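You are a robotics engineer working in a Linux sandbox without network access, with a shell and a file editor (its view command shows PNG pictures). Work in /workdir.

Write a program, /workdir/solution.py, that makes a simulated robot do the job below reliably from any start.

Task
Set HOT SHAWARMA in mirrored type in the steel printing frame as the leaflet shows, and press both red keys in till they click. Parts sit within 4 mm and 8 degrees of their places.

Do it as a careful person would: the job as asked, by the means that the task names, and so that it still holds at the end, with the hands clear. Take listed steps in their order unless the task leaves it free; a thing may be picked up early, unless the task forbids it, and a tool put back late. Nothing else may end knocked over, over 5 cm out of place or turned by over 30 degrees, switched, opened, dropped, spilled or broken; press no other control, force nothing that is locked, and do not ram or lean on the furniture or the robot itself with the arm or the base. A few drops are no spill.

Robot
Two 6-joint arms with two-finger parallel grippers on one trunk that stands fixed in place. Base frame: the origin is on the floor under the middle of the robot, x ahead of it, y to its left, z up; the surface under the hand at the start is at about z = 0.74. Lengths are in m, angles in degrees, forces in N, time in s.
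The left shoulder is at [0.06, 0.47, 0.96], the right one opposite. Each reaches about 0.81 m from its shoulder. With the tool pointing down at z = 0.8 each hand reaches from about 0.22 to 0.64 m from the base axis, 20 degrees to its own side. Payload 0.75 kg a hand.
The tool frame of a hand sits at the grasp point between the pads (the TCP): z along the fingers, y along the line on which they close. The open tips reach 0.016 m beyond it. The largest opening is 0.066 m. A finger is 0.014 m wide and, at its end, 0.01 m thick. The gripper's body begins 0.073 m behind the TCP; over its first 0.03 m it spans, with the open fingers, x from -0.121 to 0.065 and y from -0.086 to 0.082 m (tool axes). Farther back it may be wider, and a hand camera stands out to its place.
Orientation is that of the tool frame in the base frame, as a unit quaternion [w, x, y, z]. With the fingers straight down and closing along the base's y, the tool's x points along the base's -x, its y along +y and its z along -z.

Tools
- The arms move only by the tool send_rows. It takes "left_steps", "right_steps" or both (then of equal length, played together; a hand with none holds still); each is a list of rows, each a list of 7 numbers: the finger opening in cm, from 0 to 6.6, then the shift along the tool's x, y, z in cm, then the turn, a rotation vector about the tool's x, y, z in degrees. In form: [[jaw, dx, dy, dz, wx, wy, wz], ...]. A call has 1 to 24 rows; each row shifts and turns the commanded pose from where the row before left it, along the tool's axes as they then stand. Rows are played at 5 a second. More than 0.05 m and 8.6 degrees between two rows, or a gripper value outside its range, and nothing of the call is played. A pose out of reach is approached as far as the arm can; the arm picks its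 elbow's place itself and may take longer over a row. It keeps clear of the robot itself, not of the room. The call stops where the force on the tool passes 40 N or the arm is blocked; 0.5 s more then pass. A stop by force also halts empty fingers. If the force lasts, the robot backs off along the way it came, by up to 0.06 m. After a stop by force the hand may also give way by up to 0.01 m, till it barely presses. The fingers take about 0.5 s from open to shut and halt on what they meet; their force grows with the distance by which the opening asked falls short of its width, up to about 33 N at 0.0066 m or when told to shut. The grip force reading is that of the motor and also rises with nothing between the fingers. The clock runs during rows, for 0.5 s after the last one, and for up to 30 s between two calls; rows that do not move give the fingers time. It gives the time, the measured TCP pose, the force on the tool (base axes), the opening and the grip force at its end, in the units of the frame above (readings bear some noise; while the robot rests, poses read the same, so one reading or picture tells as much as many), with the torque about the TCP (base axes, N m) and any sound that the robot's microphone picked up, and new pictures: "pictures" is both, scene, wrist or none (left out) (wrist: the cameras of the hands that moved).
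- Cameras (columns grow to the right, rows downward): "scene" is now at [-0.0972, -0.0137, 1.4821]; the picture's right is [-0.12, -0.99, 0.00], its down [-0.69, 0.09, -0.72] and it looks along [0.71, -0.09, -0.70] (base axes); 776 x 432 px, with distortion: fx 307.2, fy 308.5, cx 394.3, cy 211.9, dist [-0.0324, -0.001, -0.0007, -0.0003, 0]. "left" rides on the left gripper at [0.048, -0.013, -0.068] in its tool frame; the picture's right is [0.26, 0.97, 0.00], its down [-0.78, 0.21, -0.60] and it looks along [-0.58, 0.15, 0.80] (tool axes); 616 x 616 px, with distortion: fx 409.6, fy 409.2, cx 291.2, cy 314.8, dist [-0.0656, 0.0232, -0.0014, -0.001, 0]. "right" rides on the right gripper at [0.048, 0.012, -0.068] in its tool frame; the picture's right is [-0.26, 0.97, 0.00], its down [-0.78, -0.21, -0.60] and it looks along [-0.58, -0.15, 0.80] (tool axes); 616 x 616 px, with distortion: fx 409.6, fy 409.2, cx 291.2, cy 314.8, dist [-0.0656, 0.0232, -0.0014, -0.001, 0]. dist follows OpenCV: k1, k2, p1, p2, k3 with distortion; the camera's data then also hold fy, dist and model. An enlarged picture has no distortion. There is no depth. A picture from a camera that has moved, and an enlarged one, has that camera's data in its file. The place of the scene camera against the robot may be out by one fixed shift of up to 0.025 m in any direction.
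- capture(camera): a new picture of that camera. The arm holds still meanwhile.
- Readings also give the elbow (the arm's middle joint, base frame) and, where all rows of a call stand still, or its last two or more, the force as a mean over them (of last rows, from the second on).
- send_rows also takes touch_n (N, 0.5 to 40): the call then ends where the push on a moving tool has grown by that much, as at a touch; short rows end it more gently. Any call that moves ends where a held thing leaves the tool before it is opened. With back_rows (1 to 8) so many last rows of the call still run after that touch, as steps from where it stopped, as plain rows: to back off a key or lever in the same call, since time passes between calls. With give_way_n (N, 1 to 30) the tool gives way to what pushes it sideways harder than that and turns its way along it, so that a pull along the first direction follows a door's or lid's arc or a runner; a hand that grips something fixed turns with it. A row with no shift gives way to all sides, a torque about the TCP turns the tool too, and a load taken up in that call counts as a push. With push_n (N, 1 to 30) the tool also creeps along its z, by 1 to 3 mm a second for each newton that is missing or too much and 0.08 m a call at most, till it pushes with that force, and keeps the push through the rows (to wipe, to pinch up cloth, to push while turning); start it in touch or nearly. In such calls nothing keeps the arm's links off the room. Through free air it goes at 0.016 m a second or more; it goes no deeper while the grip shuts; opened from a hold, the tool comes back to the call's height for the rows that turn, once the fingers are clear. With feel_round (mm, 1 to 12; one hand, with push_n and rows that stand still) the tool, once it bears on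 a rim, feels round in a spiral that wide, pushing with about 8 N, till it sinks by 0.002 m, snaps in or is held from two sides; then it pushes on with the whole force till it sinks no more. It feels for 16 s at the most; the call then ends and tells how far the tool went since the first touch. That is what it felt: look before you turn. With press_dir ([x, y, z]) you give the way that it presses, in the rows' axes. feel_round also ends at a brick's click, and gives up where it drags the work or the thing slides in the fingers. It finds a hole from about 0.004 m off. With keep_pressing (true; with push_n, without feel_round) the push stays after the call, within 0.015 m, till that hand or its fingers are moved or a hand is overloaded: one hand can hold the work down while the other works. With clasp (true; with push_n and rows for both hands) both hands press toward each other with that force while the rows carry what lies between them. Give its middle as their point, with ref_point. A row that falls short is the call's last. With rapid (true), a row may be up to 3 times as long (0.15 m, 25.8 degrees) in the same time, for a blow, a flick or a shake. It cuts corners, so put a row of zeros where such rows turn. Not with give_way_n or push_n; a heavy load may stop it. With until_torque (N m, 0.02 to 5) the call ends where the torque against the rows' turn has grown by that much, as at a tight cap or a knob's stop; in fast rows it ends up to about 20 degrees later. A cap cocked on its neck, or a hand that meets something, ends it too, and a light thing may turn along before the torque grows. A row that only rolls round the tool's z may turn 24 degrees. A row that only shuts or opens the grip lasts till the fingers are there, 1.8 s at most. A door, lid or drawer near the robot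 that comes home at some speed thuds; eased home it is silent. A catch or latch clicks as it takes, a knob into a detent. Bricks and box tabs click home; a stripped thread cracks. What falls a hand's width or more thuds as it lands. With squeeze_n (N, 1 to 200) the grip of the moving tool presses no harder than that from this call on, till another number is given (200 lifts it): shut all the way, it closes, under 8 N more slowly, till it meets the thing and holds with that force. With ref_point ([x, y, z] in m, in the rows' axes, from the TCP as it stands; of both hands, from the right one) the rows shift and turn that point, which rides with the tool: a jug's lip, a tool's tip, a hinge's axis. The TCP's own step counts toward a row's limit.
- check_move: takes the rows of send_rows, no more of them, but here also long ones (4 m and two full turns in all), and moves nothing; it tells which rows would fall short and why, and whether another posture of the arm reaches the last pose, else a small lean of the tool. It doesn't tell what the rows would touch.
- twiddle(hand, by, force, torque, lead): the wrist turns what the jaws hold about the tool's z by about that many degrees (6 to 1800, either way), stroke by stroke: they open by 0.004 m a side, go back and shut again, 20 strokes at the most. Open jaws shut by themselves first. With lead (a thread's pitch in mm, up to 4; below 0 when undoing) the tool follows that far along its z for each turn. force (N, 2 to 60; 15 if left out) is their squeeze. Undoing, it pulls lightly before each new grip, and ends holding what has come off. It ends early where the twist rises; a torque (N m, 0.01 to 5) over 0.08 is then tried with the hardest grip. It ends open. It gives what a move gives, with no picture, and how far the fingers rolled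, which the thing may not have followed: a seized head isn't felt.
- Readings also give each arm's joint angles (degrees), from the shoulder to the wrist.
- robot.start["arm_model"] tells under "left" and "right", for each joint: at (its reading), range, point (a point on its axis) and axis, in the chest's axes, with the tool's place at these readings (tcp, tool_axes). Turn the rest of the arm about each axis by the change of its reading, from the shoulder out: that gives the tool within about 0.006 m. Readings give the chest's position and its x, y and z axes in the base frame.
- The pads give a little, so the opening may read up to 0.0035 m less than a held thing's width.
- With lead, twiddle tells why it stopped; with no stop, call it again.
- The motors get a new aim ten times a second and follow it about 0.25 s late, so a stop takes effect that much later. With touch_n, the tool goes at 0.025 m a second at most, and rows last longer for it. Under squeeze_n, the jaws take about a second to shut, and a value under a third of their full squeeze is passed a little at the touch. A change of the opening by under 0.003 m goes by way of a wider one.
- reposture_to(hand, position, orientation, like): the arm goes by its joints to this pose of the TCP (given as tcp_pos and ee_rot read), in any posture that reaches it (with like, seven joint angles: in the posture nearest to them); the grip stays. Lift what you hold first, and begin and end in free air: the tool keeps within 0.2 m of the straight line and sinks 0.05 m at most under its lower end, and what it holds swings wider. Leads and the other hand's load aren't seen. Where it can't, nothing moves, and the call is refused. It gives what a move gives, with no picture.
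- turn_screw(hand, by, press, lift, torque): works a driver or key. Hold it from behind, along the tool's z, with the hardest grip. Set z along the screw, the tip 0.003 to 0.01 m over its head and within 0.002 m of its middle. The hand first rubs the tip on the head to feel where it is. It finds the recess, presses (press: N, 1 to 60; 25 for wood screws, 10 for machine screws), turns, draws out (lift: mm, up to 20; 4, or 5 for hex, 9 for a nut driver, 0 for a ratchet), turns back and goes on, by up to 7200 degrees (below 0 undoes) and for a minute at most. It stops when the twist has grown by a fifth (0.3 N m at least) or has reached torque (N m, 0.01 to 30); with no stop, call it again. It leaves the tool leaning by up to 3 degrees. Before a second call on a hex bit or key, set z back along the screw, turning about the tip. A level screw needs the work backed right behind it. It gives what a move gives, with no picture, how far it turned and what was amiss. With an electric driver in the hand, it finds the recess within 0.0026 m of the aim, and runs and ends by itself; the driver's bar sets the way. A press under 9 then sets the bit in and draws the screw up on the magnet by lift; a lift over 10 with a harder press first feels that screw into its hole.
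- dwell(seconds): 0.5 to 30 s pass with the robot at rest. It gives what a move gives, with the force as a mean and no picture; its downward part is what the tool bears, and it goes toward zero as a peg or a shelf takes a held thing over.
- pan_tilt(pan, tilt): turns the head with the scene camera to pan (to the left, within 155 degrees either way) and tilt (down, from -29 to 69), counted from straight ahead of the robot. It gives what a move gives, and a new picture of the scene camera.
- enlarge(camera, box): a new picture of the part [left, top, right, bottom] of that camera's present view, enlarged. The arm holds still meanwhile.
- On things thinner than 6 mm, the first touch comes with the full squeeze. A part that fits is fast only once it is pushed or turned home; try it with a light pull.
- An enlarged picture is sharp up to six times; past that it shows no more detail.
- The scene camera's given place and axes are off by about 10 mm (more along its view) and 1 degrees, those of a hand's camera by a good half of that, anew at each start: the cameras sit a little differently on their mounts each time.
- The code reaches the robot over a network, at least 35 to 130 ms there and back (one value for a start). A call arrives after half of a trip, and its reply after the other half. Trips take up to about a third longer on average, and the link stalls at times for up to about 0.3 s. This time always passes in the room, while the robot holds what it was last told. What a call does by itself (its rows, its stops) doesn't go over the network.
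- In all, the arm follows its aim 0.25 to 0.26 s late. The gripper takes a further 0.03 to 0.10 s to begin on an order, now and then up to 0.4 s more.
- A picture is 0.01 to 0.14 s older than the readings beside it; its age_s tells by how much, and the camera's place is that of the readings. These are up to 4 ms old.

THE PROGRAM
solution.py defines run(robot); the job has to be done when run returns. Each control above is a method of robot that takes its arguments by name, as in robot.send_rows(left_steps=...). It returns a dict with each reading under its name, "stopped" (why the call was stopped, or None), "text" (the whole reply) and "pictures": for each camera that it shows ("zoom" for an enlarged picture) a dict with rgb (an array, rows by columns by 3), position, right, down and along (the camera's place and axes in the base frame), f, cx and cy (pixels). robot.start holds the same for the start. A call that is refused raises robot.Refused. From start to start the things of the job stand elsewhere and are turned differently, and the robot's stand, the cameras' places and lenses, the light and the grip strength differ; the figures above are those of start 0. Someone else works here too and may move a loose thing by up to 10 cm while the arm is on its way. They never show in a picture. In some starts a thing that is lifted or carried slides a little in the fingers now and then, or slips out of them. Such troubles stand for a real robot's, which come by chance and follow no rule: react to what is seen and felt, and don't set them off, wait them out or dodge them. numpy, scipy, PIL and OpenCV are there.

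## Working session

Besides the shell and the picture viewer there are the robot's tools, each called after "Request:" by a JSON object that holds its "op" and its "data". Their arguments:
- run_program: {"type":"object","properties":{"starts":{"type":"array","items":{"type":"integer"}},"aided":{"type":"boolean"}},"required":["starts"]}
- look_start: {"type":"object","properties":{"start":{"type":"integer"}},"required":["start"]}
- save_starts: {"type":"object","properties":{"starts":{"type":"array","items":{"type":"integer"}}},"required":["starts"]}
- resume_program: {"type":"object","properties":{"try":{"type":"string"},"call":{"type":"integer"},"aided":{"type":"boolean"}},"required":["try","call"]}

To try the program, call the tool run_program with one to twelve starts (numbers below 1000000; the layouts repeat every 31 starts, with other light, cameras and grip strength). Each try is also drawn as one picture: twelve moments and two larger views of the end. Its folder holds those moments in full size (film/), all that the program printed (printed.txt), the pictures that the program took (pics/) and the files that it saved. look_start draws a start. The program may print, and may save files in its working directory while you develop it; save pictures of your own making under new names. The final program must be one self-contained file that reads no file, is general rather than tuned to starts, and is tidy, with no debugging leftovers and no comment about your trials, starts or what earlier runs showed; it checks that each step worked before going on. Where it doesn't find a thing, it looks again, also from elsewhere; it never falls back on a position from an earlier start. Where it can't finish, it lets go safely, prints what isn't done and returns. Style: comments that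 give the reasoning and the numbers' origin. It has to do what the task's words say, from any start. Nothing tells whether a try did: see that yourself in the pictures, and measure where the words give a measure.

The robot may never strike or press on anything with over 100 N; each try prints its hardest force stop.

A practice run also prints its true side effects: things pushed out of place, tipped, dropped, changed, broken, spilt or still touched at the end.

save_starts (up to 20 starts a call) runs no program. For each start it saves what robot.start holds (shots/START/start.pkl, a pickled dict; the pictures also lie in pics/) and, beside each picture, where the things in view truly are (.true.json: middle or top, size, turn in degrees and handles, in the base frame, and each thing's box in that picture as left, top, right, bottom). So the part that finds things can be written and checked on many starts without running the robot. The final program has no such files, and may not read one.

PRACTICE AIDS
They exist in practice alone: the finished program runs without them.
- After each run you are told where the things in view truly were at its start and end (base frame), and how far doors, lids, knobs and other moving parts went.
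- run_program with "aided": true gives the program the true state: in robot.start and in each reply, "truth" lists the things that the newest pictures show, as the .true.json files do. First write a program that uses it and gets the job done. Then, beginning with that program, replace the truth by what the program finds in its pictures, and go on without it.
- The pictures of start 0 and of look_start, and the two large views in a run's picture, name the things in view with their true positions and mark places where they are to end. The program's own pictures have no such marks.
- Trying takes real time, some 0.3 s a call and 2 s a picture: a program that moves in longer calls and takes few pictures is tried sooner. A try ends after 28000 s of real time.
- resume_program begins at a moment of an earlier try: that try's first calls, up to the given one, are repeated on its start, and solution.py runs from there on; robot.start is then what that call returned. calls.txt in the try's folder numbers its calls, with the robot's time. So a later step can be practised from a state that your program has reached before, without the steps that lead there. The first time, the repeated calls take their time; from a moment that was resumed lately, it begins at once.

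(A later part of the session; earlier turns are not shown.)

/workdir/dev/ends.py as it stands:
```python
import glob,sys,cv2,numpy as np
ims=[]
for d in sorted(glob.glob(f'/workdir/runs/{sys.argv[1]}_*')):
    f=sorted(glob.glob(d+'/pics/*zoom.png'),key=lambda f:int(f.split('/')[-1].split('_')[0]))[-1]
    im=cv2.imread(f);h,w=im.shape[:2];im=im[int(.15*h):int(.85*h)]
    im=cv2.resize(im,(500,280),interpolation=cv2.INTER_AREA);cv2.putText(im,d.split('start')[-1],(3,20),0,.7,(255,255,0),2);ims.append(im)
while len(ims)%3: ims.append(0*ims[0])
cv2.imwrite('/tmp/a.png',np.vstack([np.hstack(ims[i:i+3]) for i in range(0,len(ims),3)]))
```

View /tmp/a.png

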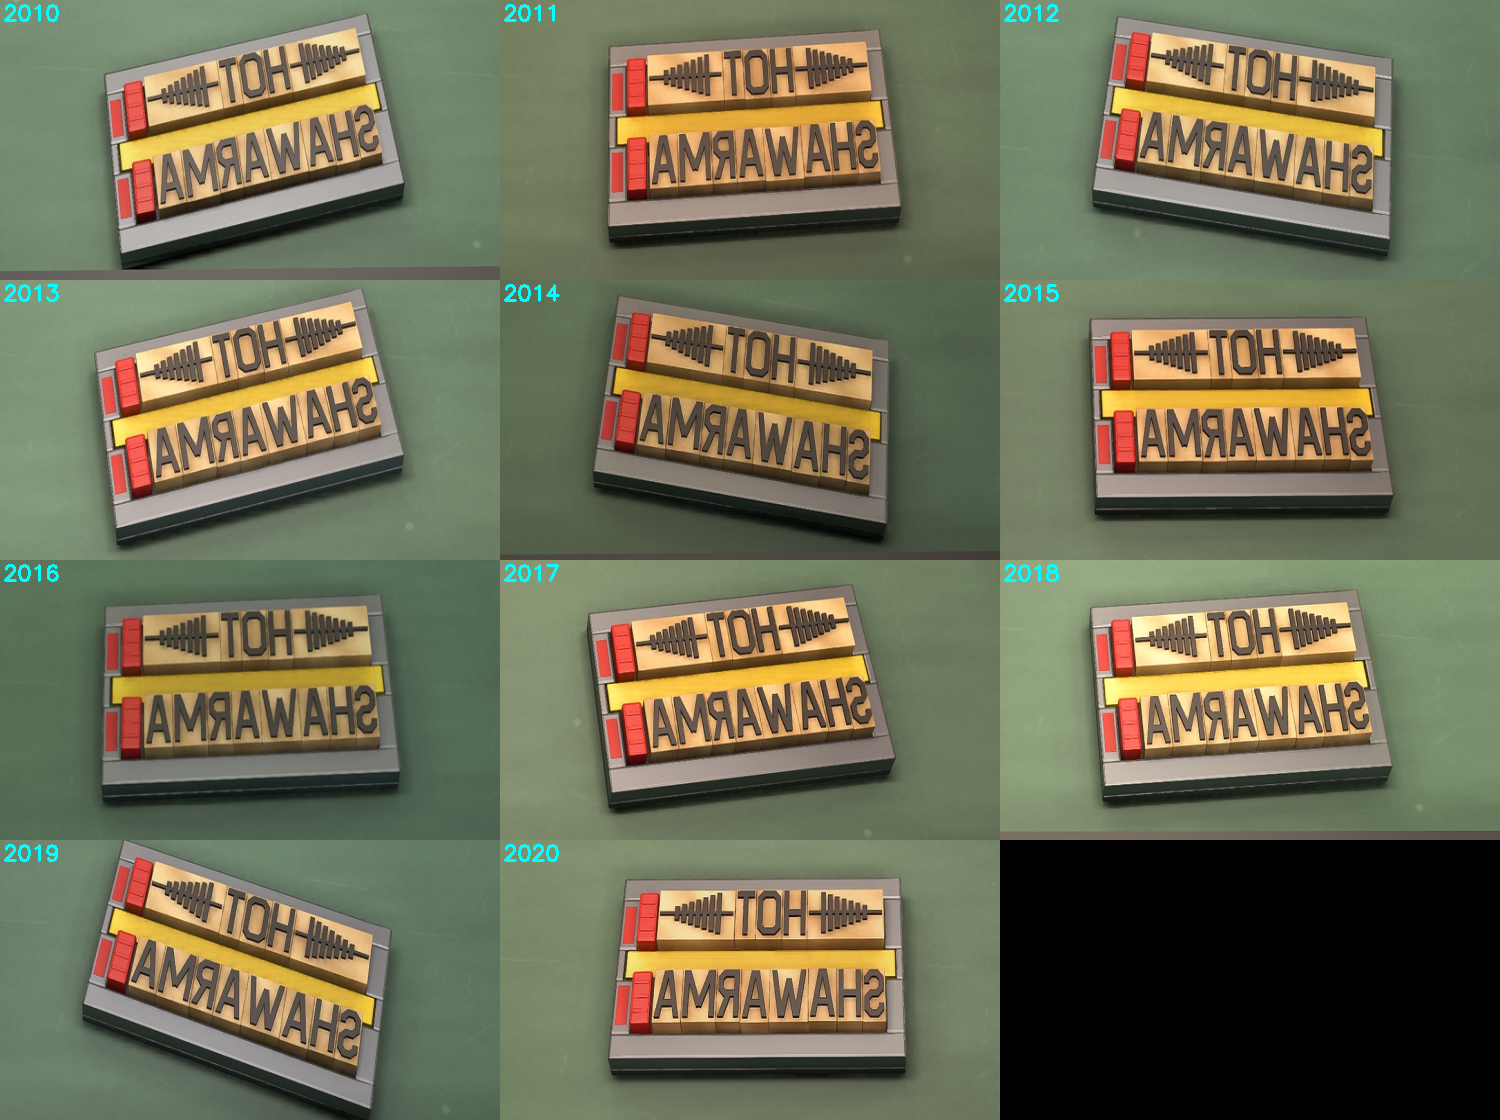

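Request:
{"op": "run_program", "data": {"starts": [2021,2022,2023,2024,2025,2026,2027,2028,2029,2030]}}

```text
start 2021: the program ran to its end; ended at 711 s after 504 calls; force stops 0; side effects: none; picture: runs/053_start2021/film.png
truly, at the start (base frame, m): steel printing frame middle [0.29, -0.069, 0.749], turned -90.0 degrees; yellow spacing bar middle [0.392, -0.127, 0.746], turned 85.0 degrees; spit picture block middle [0.392, 0.13, 0.752], turned -103.0 degrees; letter h block middle [0.607, -0.076, 0.752], turned -8.0 degrees; letter o block middle [0.453, 0.029, 0.752], turned 10.0 degrees; letter t block middle [0.479, -0.247, 0.752], turned 97.0 degrees; spit picture block middle [0.574, 0.278, 0.752], turned 50.0 degrees; letter s block middle [0.312, 0.151, 0.752], turned -165.0 degrees; letter h block middle [0.296, 0.206, 0.752], turned -148.0 degrees; letter a block middle [0.454, 0.081, 0.752], turned -75.0 degrees; letter w block middle [0.606, -0.134, 0.752], turned 78.0 degrees; letter a block middle [0.418, -0.273, 0.752], turned -109.0 degrees; letter r block middle [0.575, -0.26, 0.752], turned 3.0 degrees; letter m block middle [0.606, 0.183, 0.752], turned -141.0 degrees; letter a block middle [0.253, 0.123, 0.752], turned 128.0 degrees; red locking key middle [0.399, 0.068, 0.75], turned -159.0 degrees
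truly, at the end (base frame, m): steel printing frame middle [0.29, -0.069, 0.749], turned -90.0 degrees; yellow spacing bar middle [0.29, -0.07, 0.752], turned 90.0 degrees; spit picture block middle [0.314, -0.13, 0.758], turned 90.0 degrees; letter h block middle [0.267, -0.133, 0.758], turned -90.0 degrees; letter o block middle [0.314, -0.075, 0.758], turned -90.0 degrees; letter t block middle [0.313, -0.058, 0.758], turned -90.0 degrees; spit picture block middle [0.313, -0.023, 0.758], turned -90.0 degrees; letter s block middle [0.267, -0.15, 0.758], turned -90.0 degrees; letter h block middle [0.314, -0.094, 0.758], turned 90.0 degrees; letter a block middle [0.267, -0.067, 0.758], turned -90.0 degrees; letter w block middle [0.267, -0.091, 0.758], turned -90.0 degrees; letter a block middle [0.266, -0.114, 0.758], turned -90.0 degrees; letter r block middle [0.266, -0.049, 0.758], turned -90.0 degrees; letter m block middle [0.266, -0.028, 0.758], turned -90.0 degrees; letter a block middle [0.266, -0.006, 0.758], turned -90.0 degrees; red locking key middle [0.313, 0.013, 0.756], turned -91.0 degrees
The forme is set and both keys have clicked.

start 2022: the program ran to its end; ended at 667 s after 464 calls; force stops 0; side effects: none; picture: runs/053_start2022/film.png
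truly, at the start (base frame, m): steel printing frame middle [0.292, -0.034, 0.749], turned -102.0 degrees; yellow spacing bar middle [0.361, -0.177, 0.746], turned 1.0 degrees; spit picture block middle [0.41, 0.007, 0.752], turned -176.0 degrees; letter h block middle [0.433, -0.29, 0.752], turned 110.0 degrees; letter o block middle [0.445, 0.169, 0.752], turned -5.0 degrees; letter t block middle [0.545, -0.121, 0.752], turned 98.0 degrees; spit picture block middle [0.486, -0.03, 0.752], turned -28.0 degrees; letter s block middle [0.376, -0.252, 0.752], turned 35.0 degrees; letter h block middle [0.522, -0.237, 0.752], turned -134.0 degrees; letter a block middle [0.524, 0.04, 0.752], turned -158.0 degrees; letter w block middle [0.408, -0.109, 0.752], turned -22.0 degrees; letter a block middle [0.279, -0.246, 0.752], turned -140.0 degrees; letter r block middle [0.601, -0.136, 0.752], turned -17.0 degrees; letter m block middle [0.584, 0.021, 0.752], turned -46.0 degrees; letter a block middle [0.279, 0.122, 0.752], turned 131.0 degrees; red locking key middle [0.37, 0.174, 0.75], turned -126.0 degrees
truly, at the end (base frame, m): steel printing frame middle [0.292, -0.034, 0.749], turned -102.0 degrees; yellow spacing bar middle [0.292, -0.034, 0.752], turned 78.0 degrees; spit picture block middle [0.302, -0.099, 0.758], turned 78.0 degrees; letter h block middle [0.31, -0.063, 0.758], turned -102.0 degrees; letter o block middle [0.314, -0.045, 0.758], turned -102.0 degrees; letter t block middle [0.318, -0.028, 0.758], turned -102.0 degrees; spit picture block middle [0.325, 0.006, 0.758], turned -102.0 degrees; letter s block middle [0.252, -0.108, 0.758], turned 78.0 degrees; letter h block middle [0.255, -0.091, 0.758], turned -102.0 degrees; letter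 a block middle [0.283, 0.033, 0.758], turned -102.0 degrees; letter w block middle [0.265, -0.05, 0.758], turned -102.0 degrees; letter a block middle [0.26, -0.073, 0.758], turned -102.0 degrees; letter r block middle [0.273, -0.009, 0.758], turned -102.0 degrees; letter m block middle [0.278, 0.011, 0.758], turned -102.0 degrees; letter a block middle [0.27, -0.027, 0.758], turned -102.0 degrees; red locking key middle [0.333, 0.041, 0.756], turned -103.0 degrees
The forme is set and both keys have clicked.

start 2023: the program ran to its end; ended at 764 s after 528 calls; force stops 0; side effects: none; picture: runs/053_start2023/film.png
truly, at the start (base frame, m): steel printing frame middle [0.273, -0.052, 0.749], turned -86.0 degrees; yellow spacing bar middle [0.353, -0.209, 0.746], turned 13.0 degrees; spit picture block middle [0.41, -0.123, 0.752], turned -19.0 degrees; letter h block middle [0.578, -0.008, 0.752], turned -74.0 degrees; letter o block middle [0.482, -0.174, 0.752], turned 147.0 degrees; letter t block middle [0.403, -0.062, 0.752], turned 102.0 degrees; spit picture block middle [0.36, 0.121, 0.752], turned -102.0 degrees; letter s block middle [0.456, 0.127, 0.752], turned -96.0 degrees; letter h block middle [0.55, -0.251, 0.752], turned -66.0 degrees; letter a block middle [0.439, 0.082, 0.752], turned 137.0 degrees; letter w block middle [0.446, 0.023, 0.752], turned -165.0 degrees; letter a block middle [0.426, -0.283, 0.752], turned 66.0 degrees; letter r block middle [0.559, -0.082, 0.752], turned 149.0 degrees; letter m block middle [0.565, 0.117, 0.752], turned 62.0 degrees; letter a block middle [0.353, 0.207, 0.752], turned 123.0 degrees; red locking key middle [0.296, 0.115, 0.75], turned -63.0 degrees
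truly, at the end (base frame, m): steel printing frame middle [0.273, -0.052, 0.749], turned -86.0 degrees; yellow spacing bar middle [0.273, -0.052, 0.752], turned 94.0 degrees; spit picture block middle [0.301, -0.111, 0.758], turned 94.0 degrees; letter h block middle [0.255, -0.117, 0.758], turned -86.0 degrees; letter o block middle [0.297, -0.056, 0.758], turned -86.0 degrees; letter t block middle [0.295, -0.039, 0.758], turned -86.0 degrees; spit picture block middle [0.293, -0.004, 0.758], turned -86.0 degrees; letter s block middle [0.256, -0.134, 0.758], turned -86.0 degrees; letter h block middle [0.298, -0.075, 0.758], turned 94.0 degrees; letter a block middle [0.25, -0.051, 0.758], turned -86.0 degrees; letter w block middle [0.251, -0.075, 0.758], turned -86.0 degrees; letter a block middle [0.253, -0.098, 0.758], turned -86.0 degrees; letter r block middle [0.248, -0.033, 0.758], turned -86.0 degrees; letter m block middle [0.247, -0.013, 0.758], turned -86.0 degrees; letter a block middle [0.245, 0.009, 0.758], turned -86.0 degrees; red locking key middle [0.29, 0.032, 0.756], turned -86.0 degrees
The forme is set and both keys have clicked.

start 2024: the program ran to its end; ended at 679 s after 493 calls; force stops 0; side effects: none; picture: runs/053_start2024/film.png
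truly, at the start (base frame, m): steel printing frame middle [0.31, 0.005, 0.749], turned -90.0 degrees; yellow spacing bar middle [0.347, -0.17, 0.746], turned 1.0 degrees; spit picture block middle [0.554, 0.252, 0.752], turned 62.0 degrees; letter h block middle [0.41, -0.12, 0.752], turned 128.0 degrees; letter o block middle [0.451, -0.013, 0.752], turned -64.0 degrees; letter t block middle [0.253, -0.121, 0.752], turned 92.0 degrees; spit picture block middle [0.296, 0.197, 0.752], turned -113.0 degrees; letter s block middle [0.355, 0.18, 0.752], turned -117.0 degrees; letter h block middle [0.501, -0.227, 0.752], turned -21.0 degrees; letter a block middle [0.356, 0.241, 0.752], turned -41.0 degrees; letter w block middle [0.557, -0.187, 0.752], turned -49.0 degrees; letter a block middle [0.424, -0.216, 0.752], turned 62.0 degrees; letter r block middle [0.402, -0.06, 0.752], turned -78.0 degrees; letter m block middle [0.584, 0.064, 0.752], turned -165.0 degrees; letter a block middle [0.406, 0.115, 0.752], turned 133.0 degrees; red locking key middle [0.521, 0.052, 0.75], turned -156.0 degrees
truly, at the end (base frame, m): steel printing frame middle [0.31, 0.005, 0.749], turned -90.0 degrees; yellow spacing bar middle [0.31, 0.004, 0.752], turned 90.0 degrees; spit picture block middle [0.334, 0.051, 0.758], turned -90.0 degrees; letter h block middle [0.334, -0.02, 0.758], turned 90.0 degrees; letter o block middle [0.334, -0.001, 0.758], turned -90.0 degrees; letter t block middle [0.334, 0.016, 0.758], turned -90.0 degrees; spit picture block middle [0.334, -0.056, 0.758], turned 90.0 degrees; letter s block middle [0.287, -0.076, 0.758], turned -90.0 degrees; letter h block middle [0.287, -0.059, 0.758], turned -90.0 degrees; letter a block middle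 [0.286, -0.04, 0.758], turned -90.0 degrees; letter w block middle [0.287, -0.017, 0.758], turned -90.0 degrees; letter a block middle [0.287, 0.007, 0.758], turned -90.0 degrees; letter r block middle [0.287, 0.025, 0.758], turned -90.0 degrees; letter m block middle [0.287, 0.046, 0.758], turned -90.0 degrees; letter a block middle [0.287, 0.068, 0.758], turned -90.0 degrees; red locking key middle [0.287, 0.087, 0.756], turned 91.0 degrees
Trouble: the fingers do not get down beside the T
The forme is set and both keys have clicked.

start 2025: the program ran to its end; ended at 764 s after 549 calls; force stops 0; side effects: none; picture: runs/053_start2025/film.png
truly, at the start (base frame, m): steel printing frame middle [0.345, 0.011, 0.749], turned -99.0 degrees; yellow spacing bar middle [0.448, -0.173, 0.746], turned -178.0 degrees; spit picture block middle [0.48, 0.072, 0.752], turned 130.0 degrees; letter h block middle [0.383, -0.225, 0.752], turned 76.0 degrees; letter o block middle [0.542, 0.222, 0.752], turned -75.0 degrees; letter t block middle [0.544, -0.114, 0.752], turned -157.0 degrees; spit picture block middle [0.463, 0.231, 0.752], turned -17.0 degrees; letter s block middle [0.639, 0.112, 0.752], turned -33.0 degrees; letter h block middle [0.534, 0.157, 0.752], turned 127.0 degrees; letter a block middle [0.383, 0.181, 0.752], turned -74.0 degrees; letter w block middle [0.668, -0.153, 0.752], turned -113.0 degrees; letter a block middle [0.571, -0.22, 0.752], turned 54.0 degrees; letter r block middle [0.468, 0.143, 0.752], turned 144.0 degrees; letter m block middle [0.63, -0.057, 0.752], turned -33.0 degrees; letter a block middle [0.592, 0.113, 0.752], turned 93.0 degrees; red locking key middle [0.645, 0.229, 0.75], turned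 -162.0 degrees
truly, at the end (base frame, m): steel printing frame middle [0.345, 0.01, 0.749], turned -99.0 degrees; yellow spacing bar middle [0.345, 0.01, 0.752], turned -99.0 degrees; spit picture block middle [0.359, -0.054, 0.758], turned 81.0 degrees; letter h block middle [0.312, -0.049, 0.758], turned 81.0 degrees; letter o block middle [0.367, 0.001, 0.758], turned 81.0 degrees; letter t block middle [0.37, 0.017, 0.758], turned -99.0 degrees; spit picture block middle [0.376, 0.052, 0.758], turned -99.0 degrees; letter s block middle [0.31, -0.066, 0.758], turned -99.0 degrees; letter h block middle [0.364, -0.018, 0.758], turned 81.0 degrees; letter a block middle [0.315, -0.03, 0.758], turned -99.0 degrees; letter w block middle [0.319, -0.007, 0.758], turned -99.0 degrees; letter a block middle [0.323, 0.016, 0.758], turned -99.0 degrees; letter r block middle [0.325, 0.034, 0.758], turned -99.0 degrees; letter m block middle [0.329, 0.054, 0.758], turned -99.0 degrees; letter a block middle [0.332, 0.076, 0.758], turned -99.0 degrees; red locking key middle [0.381, 0.088, 0.756], turned 81.0 degrees
The forme is set and both keys have clicked.

start 2026: the program ran to its end; ended at 712 s after 521 calls; force stops 0; side effects: none; picture: runs/053_start2026/film.png
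truly, at the start (base frame, m): steel printing frame middle [0.285, -0.039, 0.749], turned -89.0 degrees; yellow spacing bar middle [0.321, -0.253, 0.746], turned 2.0 degrees; spit picture block middle [0.446, -0.181, 0.752], turned 178.0 degrees; letter h block middle [0.522, -0.034, 0.752], turned -140.0 degrees; letter o block middle [0.612, 0.205, 0.752], turned -74.0 degrees; letter t block middle [0.463, -0.268, 0.752], turned 24.0 degrees; spit picture block middle [0.32, 0.177, 0.752], turned -116.0 degrees; letter s block middle [0.441, -0.054, 0.752], turned 9.0 degrees; letter h block middle [0.605, -0.04, 0.752], turned 76.0 degrees; letter a block middle [0.468, 0.0, 0.752], turned -166.0 degrees; letter w block middle [0.379, -0.083, 0.752], turned 158.0 degrees; letter a block middle [0.52, -0.235, 0.752], turned -133.0 degrees; letter r block middle [0.308, -0.183, 0.752], turned 147.0 degrees; letter m block middle [0.405, 0.203, 0.752], turned -167.0 degrees; letter a block middle [0.377, 0.077, 0.752], turned -38.0 degrees; red locking key middle [0.412, -0.011, 0.75], turned 110.0 degrees
truly, at the end (base frame, m): steel printing frame middle [0.285, -0.039, 0.749], turned -89.0 degrees; yellow spacing bar middle [0.285, -0.039, 0.752], turned 91.0 degrees; spit picture block middle [0.309, -0.1, 0.758], turned 91.0 degrees; letter h block middle [0.308, -0.064, 0.758], turned -89.0 degrees; letter o block middle [0.309, -0.045, 0.758], turned -89.0 degrees; letter t block middle [0.308, -0.028, 0.758], turned -89.0 degrees; spit picture block middle [0.308, 0.007, 0.758], turned -89.0 degrees; letter s block middle [0.263, -0.12, 0.758], turned 91.0 degrees; letter h block middle [0.262, -0.103, 0.758], turned 91.0 degrees; letter a block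 middle [0.261, 0.023, 0.758], turned -89.0 degrees; letter w block middle [0.261, -0.061, 0.758], turned -89.0 degrees; letter a block middle [0.262, -0.085, 0.758], turned -89.0 degrees; letter r block middle [0.261, -0.019, 0.758], turned -89.0 degrees; letter m block middle [0.261, 0.001, 0.758], turned -89.0 degrees; letter a block middle [0.262, -0.038, 0.758], turned -89.0 degrees; red locking key middle [0.307, 0.043, 0.756], turned 91.0 degrees
The forme is set and both keys have clicked.

start 2027: the program ran to its end; ended at 700 s after 500 calls; force stops 0; side effects: none; picture: runs/053_start2027/film.png
truly, at the start (base frame, m): steel printing frame middle [0.346, 0.037, 0.749], turned 113.0 degrees; yellow spacing bar middle [0.398, -0.158, 0.746], turned -20.0 degrees; spit picture block middle [0.545, -0.212, 0.752], turned 79.0 degrees; letter h block middle [0.604, -0.242, 0.752], turned -167.0 degrees; letter o block middle [0.463, 0.24, 0.752], turned -48.0 degrees; letter t block middle [0.533, -0.081, 0.752], turned -126.0 degrees; spit picture block middle [0.387, 0.209, 0.752], turned -40.0 degrees; letter s block middle [0.454, -0.24, 0.752], turned 110.0 degrees; letter h block middle [0.6, 0.171, 0.752], turned -40.0 degrees; letter a block middle [0.574, 0.075, 0.752], turned 112.0 degrees; letter w block middle [0.628, -0.176, 0.752], turned 106.0 degrees; letter a block middle [0.604, -0.082, 0.752], turned 9.0 degrees; letter r block middle [0.469, 0.129, 0.752], turned 107.0 degrees; letter m block middle [0.378, 0.273, 0.752], turned -89.0 degrees; letter a block middle [0.525, 0.13, 0.752], turned 98.0 degrees; red locking key middle [0.232, 0.258, 0.75], turned -138.0 degrees
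truly, at the end (base frame, m): steel printing frame middle [0.346, 0.038, 0.749], turned 113.0 degrees; yellow spacing bar middle [0.345, 0.038, 0.752], turned 113.0 degrees; spit picture block middle [0.342, -0.014, 0.758], turned 113.0 degrees; letter h block middle [0.342, 0.106, 0.758], turned -67.0 degrees; letter o block middle [0.322, 0.034, 0.758], turned -67.0 degrees; letter t block middle [0.328, 0.019, 0.758], turned 113.0 degrees; spit picture block middle [0.3, 0.085, 0.758], turned -67.0 degrees; letter s block middle [0.335, 0.121, 0.758], turned 113.0 degrees; letter h block middle [0.314, 0.051, 0.758], turned -67.0 degrees; letter a block middle [0.367, 0.045, 0.758], turned 113.0 degrees; letter w block middle [0.358, 0.066, 0.758], turned 113.0 degrees; letter a block middle [0.391, -0.012, 0.758], turned 113.0 degrees; letter r block middle [0.375, 0.028, 0.758], turned 113.0 degrees; letter m block middle [0.382, 0.009, 0.758], turned 113.0 degrees; letter a block middle [0.349, 0.088, 0.758], turned 113.0 degrees; red locking key middle [0.399, -0.029, 0.756], turned 112.0 degrees
The forme is set and both keys have clicked.

start 2028: the program ran to its end; ended at 759 s after 547 calls; force stops 0; side effects: none; picture: runs/053_start2028/film.png
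truly, at the start (base frame, m): steel printing frame middle [0.271, -0.135, 0.749], turned -93.0 degrees; yellow spacing bar middle [0.376, -0.279, 0.746], turned -5.0 degrees; spit picture block middle [0.382, 0.065, 0.752], turned 27.0 degrees; letter h block middle [0.415, -0.203, 0.752], turned -94.0 degrees; letter o block middle [0.468, -0.066, 0.752], turned -92.0 degrees; letter t block middle [0.582, -0.37, 0.752], turned 116.0 degrees; spit picture block middle [0.582, 0.134, 0.752], turned 120.0 degrees; letter s block middle [0.52, -0.354, 0.752], turned 141.0 degrees; letter h block middle [0.408, 0.011, 0.752], turned 79.0 degrees; letter a block middle [0.486, -0.018, 0.752], turned 143.0 degrees; letter w block middle [0.579, 0.024, 0.752], turned -175.0 degrees; letter a block middle [0.468, -0.385, 0.752], turned -135.0 degrees; letter r block middle [0.517, -0.166, 0.752], turned -92.0 degrees; letter m block middle [0.538, -0.238, 0.752], turned 178.0 degrees; letter a block middle [0.275, 0.09, 0.752], turned -94.0 degrees; red locking key middle [0.614, -0.048, 0.75], turned -2.0 degrees
truly, at the end (base frame, m): steel printing frame middle [0.271, -0.135, 0.749], turned -93.0 degrees; yellow spacing bar middle [0.272, -0.135, 0.752], turned 87.0 degrees; spit picture block middle [0.291, -0.197, 0.758], turned 87.0 degrees; letter h block middle [0.293, -0.161, 0.758], turned -93.0 degrees; letter o block middle [0.294, -0.142, 0.758], turned -93.0 degrees; letter t block middle [0.295, -0.125, 0.758], turned -93.0 degrees; spit picture block middle [0.297, -0.09, 0.758], turned -93.0 degrees; letter s block middle [0.244, -0.214, 0.758], turned 87.0 degrees; letter h block middle [0.244, -0.197, 0.758], turned 87.0 degrees; letter a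 block middle [0.251, -0.07, 0.758], turned -93.0 degrees; letter w block middle [0.247, -0.155, 0.758], turned -93.0 degrees; letter a block middle [0.245, -0.178, 0.758], turned -93.0 degrees; letter r block middle [0.249, -0.113, 0.758], turned -93.0 degrees; letter m block middle [0.25, -0.092, 0.758], turned -93.0 degrees; letter a block middle [0.248, -0.131, 0.758], turned -93.0 degrees; red locking key middle [0.253, -0.052, 0.756], turned -93.0 degrees
Trouble: the fingers do not get down beside the spit
Trouble: the W does not stand as it seemed to
The forme is set and both keys have clicked.

start 2029: the program ran to its end; ended at 845 s after 630 calls; force stops 0; side effects: none; picture: runs/053_start2029/film.png
truly, at the start (base frame, m): steel printing frame middle [0.304, 0.017, 0.749], turned -92.0 degrees; yellow spacing bar middle [0.316, -0.159, 0.746], turned -3.0 degrees; spit picture block middle [0.499, 0.047, 0.752], turned 98.0 degrees; letter h block middle [0.411, -0.111, 0.752], turned -2.0 degrees; letter o block middle [0.484, -0.111, 0.752], turned -99.0 degrees; letter t block middle [0.362, 0.159, 0.752], turned 52.0 degrees; spit picture block middle [0.456, 0.129, 0.752], turned -9.0 degrees; letter s block middle [0.491, -0.058, 0.752], turned 105.0 degrees; letter h block middle [0.602, -0.099, 0.752], turned -143.0 degrees; letter a block middle [0.599, 0.282, 0.752], turned -133.0 degrees; letter w block middle [0.617, -0.193, 0.752], turned 52.0 degrees; letter a block middle [0.419, -0.006, 0.752], turned -100.0 degrees; letter r block middle [0.528, 0.261, 0.752], turned -56.0 degrees; letter m block middle [0.247, 0.274, 0.752], turned -84.0 degrees; letter a block middle [0.616, 0.024, 0.752], turned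 73.0 degrees; red locking key middle [0.5, 0.217, 0.75], turned -76.0 degrees
truly, at the end (base frame, m): steel printing frame middle [0.304, 0.017, 0.749], turned -92.0 degrees; yellow spacing bar middle [0.305, 0.017, 0.752], turned 88.0 degrees; spit picture block middle [0.329, 0.062, 0.758], turned -92.0 degrees; letter h block middle [0.327, -0.008, 0.758], turned 88.0 degrees; letter o block middle [0.327, 0.01, 0.758], turned -92.0 degrees; letter t block middle [0.328, 0.027, 0.758], turned -92.0 degrees; spit picture block middle [0.326, -0.045, 0.758], turned 88.0 degrees; letter s block middle [0.278, -0.063, 0.758], turned 88.0 degrees; letter h block middle [0.278, -0.046, 0.758], turned -92.0 degrees; letter a block middle [0.28, -0.027, 0.758], turned -92.0 degrees; letter w block middle [0.28, -0.004, 0.758], turned -92.0 degrees; letter a block middle [0.281, 0.02, 0.758], turned -92.0 degrees; letter r block middle [0.282, 0.038, 0.758], turned -92.0 degrees; letter m block middle [0.283, 0.059, 0.758], turned -92.0 degrees; letter a block middle [0.283, 0.081, 0.758], turned -92.0 degrees; red locking key middle [0.284, 0.1, 0.756], turned -91.0 degrees
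Trouble: the bar does not go into its place
Trouble: the fingers do not get down beside the W
Trouble: the fingers do not get down beside the R
The forme is set and both keys have clicked.

start 2030: the program ran to its end; ended at 868 s after 640 calls; force stops 0; side effects: none; picture: runs/053_start2030/film.png
truly, at the start (base frame, m): steel printing frame middle [0.268, -0.059, 0.749], turned -88.0 degrees; yellow spacing bar middle [0.367, -0.207, 0.746], turned 2.0 degrees; spit picture block middle [0.465, -0.269, 0.752], turned -86.0 degrees; letter h block middle [0.427, 0.009, 0.752], turned 86.0 degrees; letter o block middle [0.257, 0.118, 0.752], turned -127.0 degrees; letter t block middle [0.601, -0.255, 0.752], turned 54.0 degrees; spit picture block middle [0.337, 0.117, 0.752], turned -146.0 degrees; letter s block middle [0.596, -0.17, 0.752], turned 8.0 degrees; letter h block middle [0.446, 0.082, 0.752], turned -135.0 degrees; letter a block middle [0.539, -0.013, 0.752], turned 179.0 degrees; letter w block middle [0.451, -0.055, 0.752], turned -47.0 degrees; letter a block middle [0.405, -0.147, 0.752], turned 73.0 degrees; letter r block middle [0.504, 0.047, 0.752], turned 79.0 degrees; letter m block middle [0.598, -0.104, 0.752], turned -131.0 degrees; letter a block middle [0.477, 0.192, 0.752], turned 31.0 degrees; red locking key middle [0.361, -0.09, 0.75], turned 136.0 degrees
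truly, at the end (base frame, m): steel printing frame middle [0.268, -0.059, 0.749], turned -88.0 degrees; yellow spacing bar middle [0.269, -0.06, 0.752], turned 92.0 degrees; spit picture block middle [0.295, -0.12, 0.758], turned 92.0 degrees; letter h block middle [0.247, -0.124, 0.758], turned -88.0 degrees; letter o block middle [0.292, -0.065, 0.758], turned -88.0 degrees; letter t block middle [0.291, -0.048, 0.758], turned -88.0 degrees; spit picture block middle [0.29, -0.013, 0.758], turned -88.0 degrees; letter s block middle [0.249, -0.141, 0.758], turned 92.0 degrees; letter h block middle [0.293, -0.083, 0.758], turned 92.0 degrees; letter a block middle [0.242, 0.002, 0.758], turned -88.0 degrees; letter w block middle [0.246, -0.082, 0.758], turned -88.0 degrees; letter a block middle [0.247, -0.105, 0.758], turned -88.0 degrees; letter r block middle [0.244, -0.04, 0.758], turned -88.0 degrees; letter m block middle [0.243, -0.019, 0.758], turned -88.0 degrees; letter a block middle [0.245, -0.058, 0.758], turned -88.0 degrees; red locking key middle [0.289, 0.023, 0.756], turned -87.0 degrees
Trouble: the fingers do not get down beside the A
The forme is set and both keys have clicked.
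```

```bash
cd /workdir && python3 dev/ends.py 053; for r in 048 049 053; do for d in runs/${r}_*; do cmp -s solution.py $d/solution.py || echo differs $d; done; done; cat runs/048_*/printed.txt runs/049_*/printed.txt runs/053_*/printed.txt | sed -E 's/the (bar|key|spit|[A-Z])( |$)/the X /; s/row [0-9]+ \((left|right) hand\)//' | sort | uniq -c | sort -rn
```

```text
     31 The forme is set and both keys have clicked.
     12 Trouble: the fingers do not get down beside the X 
     10 Trouble: the X does not stand as it seemed to
      3 Trouble: stopped in : the held thing left the tool; the commanded pose is now the measured one
      1 Trouble: the pictures of the left hand do not agree
      1 Trouble: the fingers did not close squarely on the X 
      1 Trouble: the X has slid too far in the fingers
      1 Trouble: the X does not go into its place
      1 Trouble: the X did not come down flat
```

View /tmp/a.png

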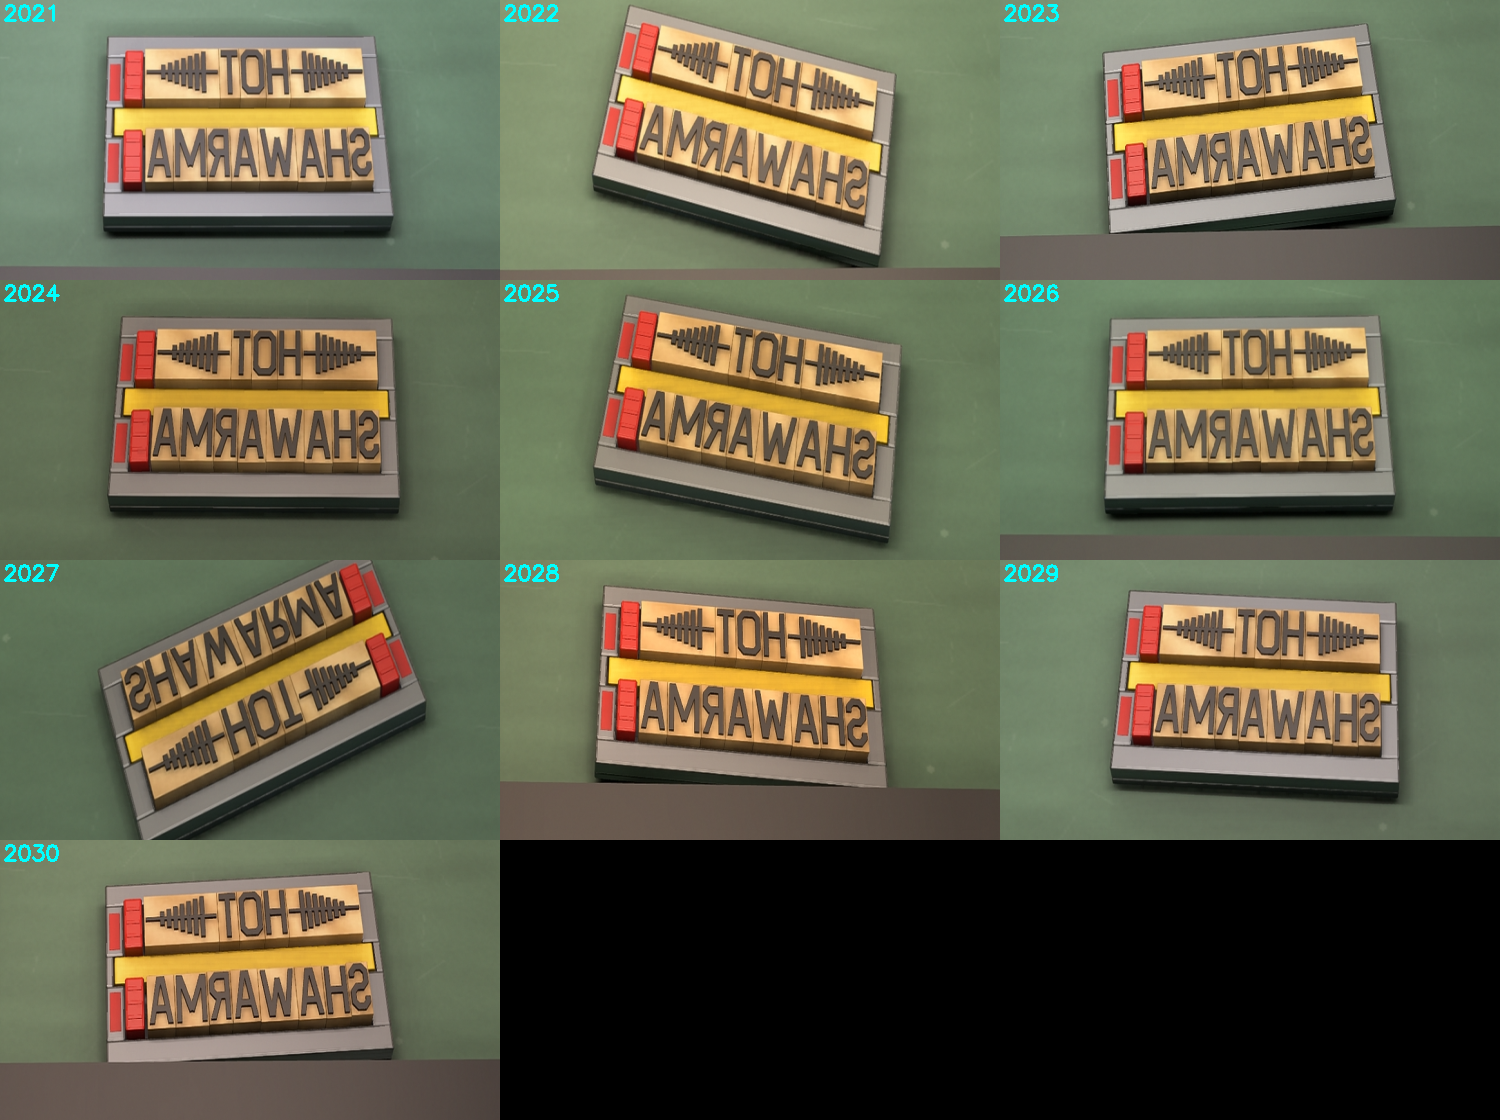

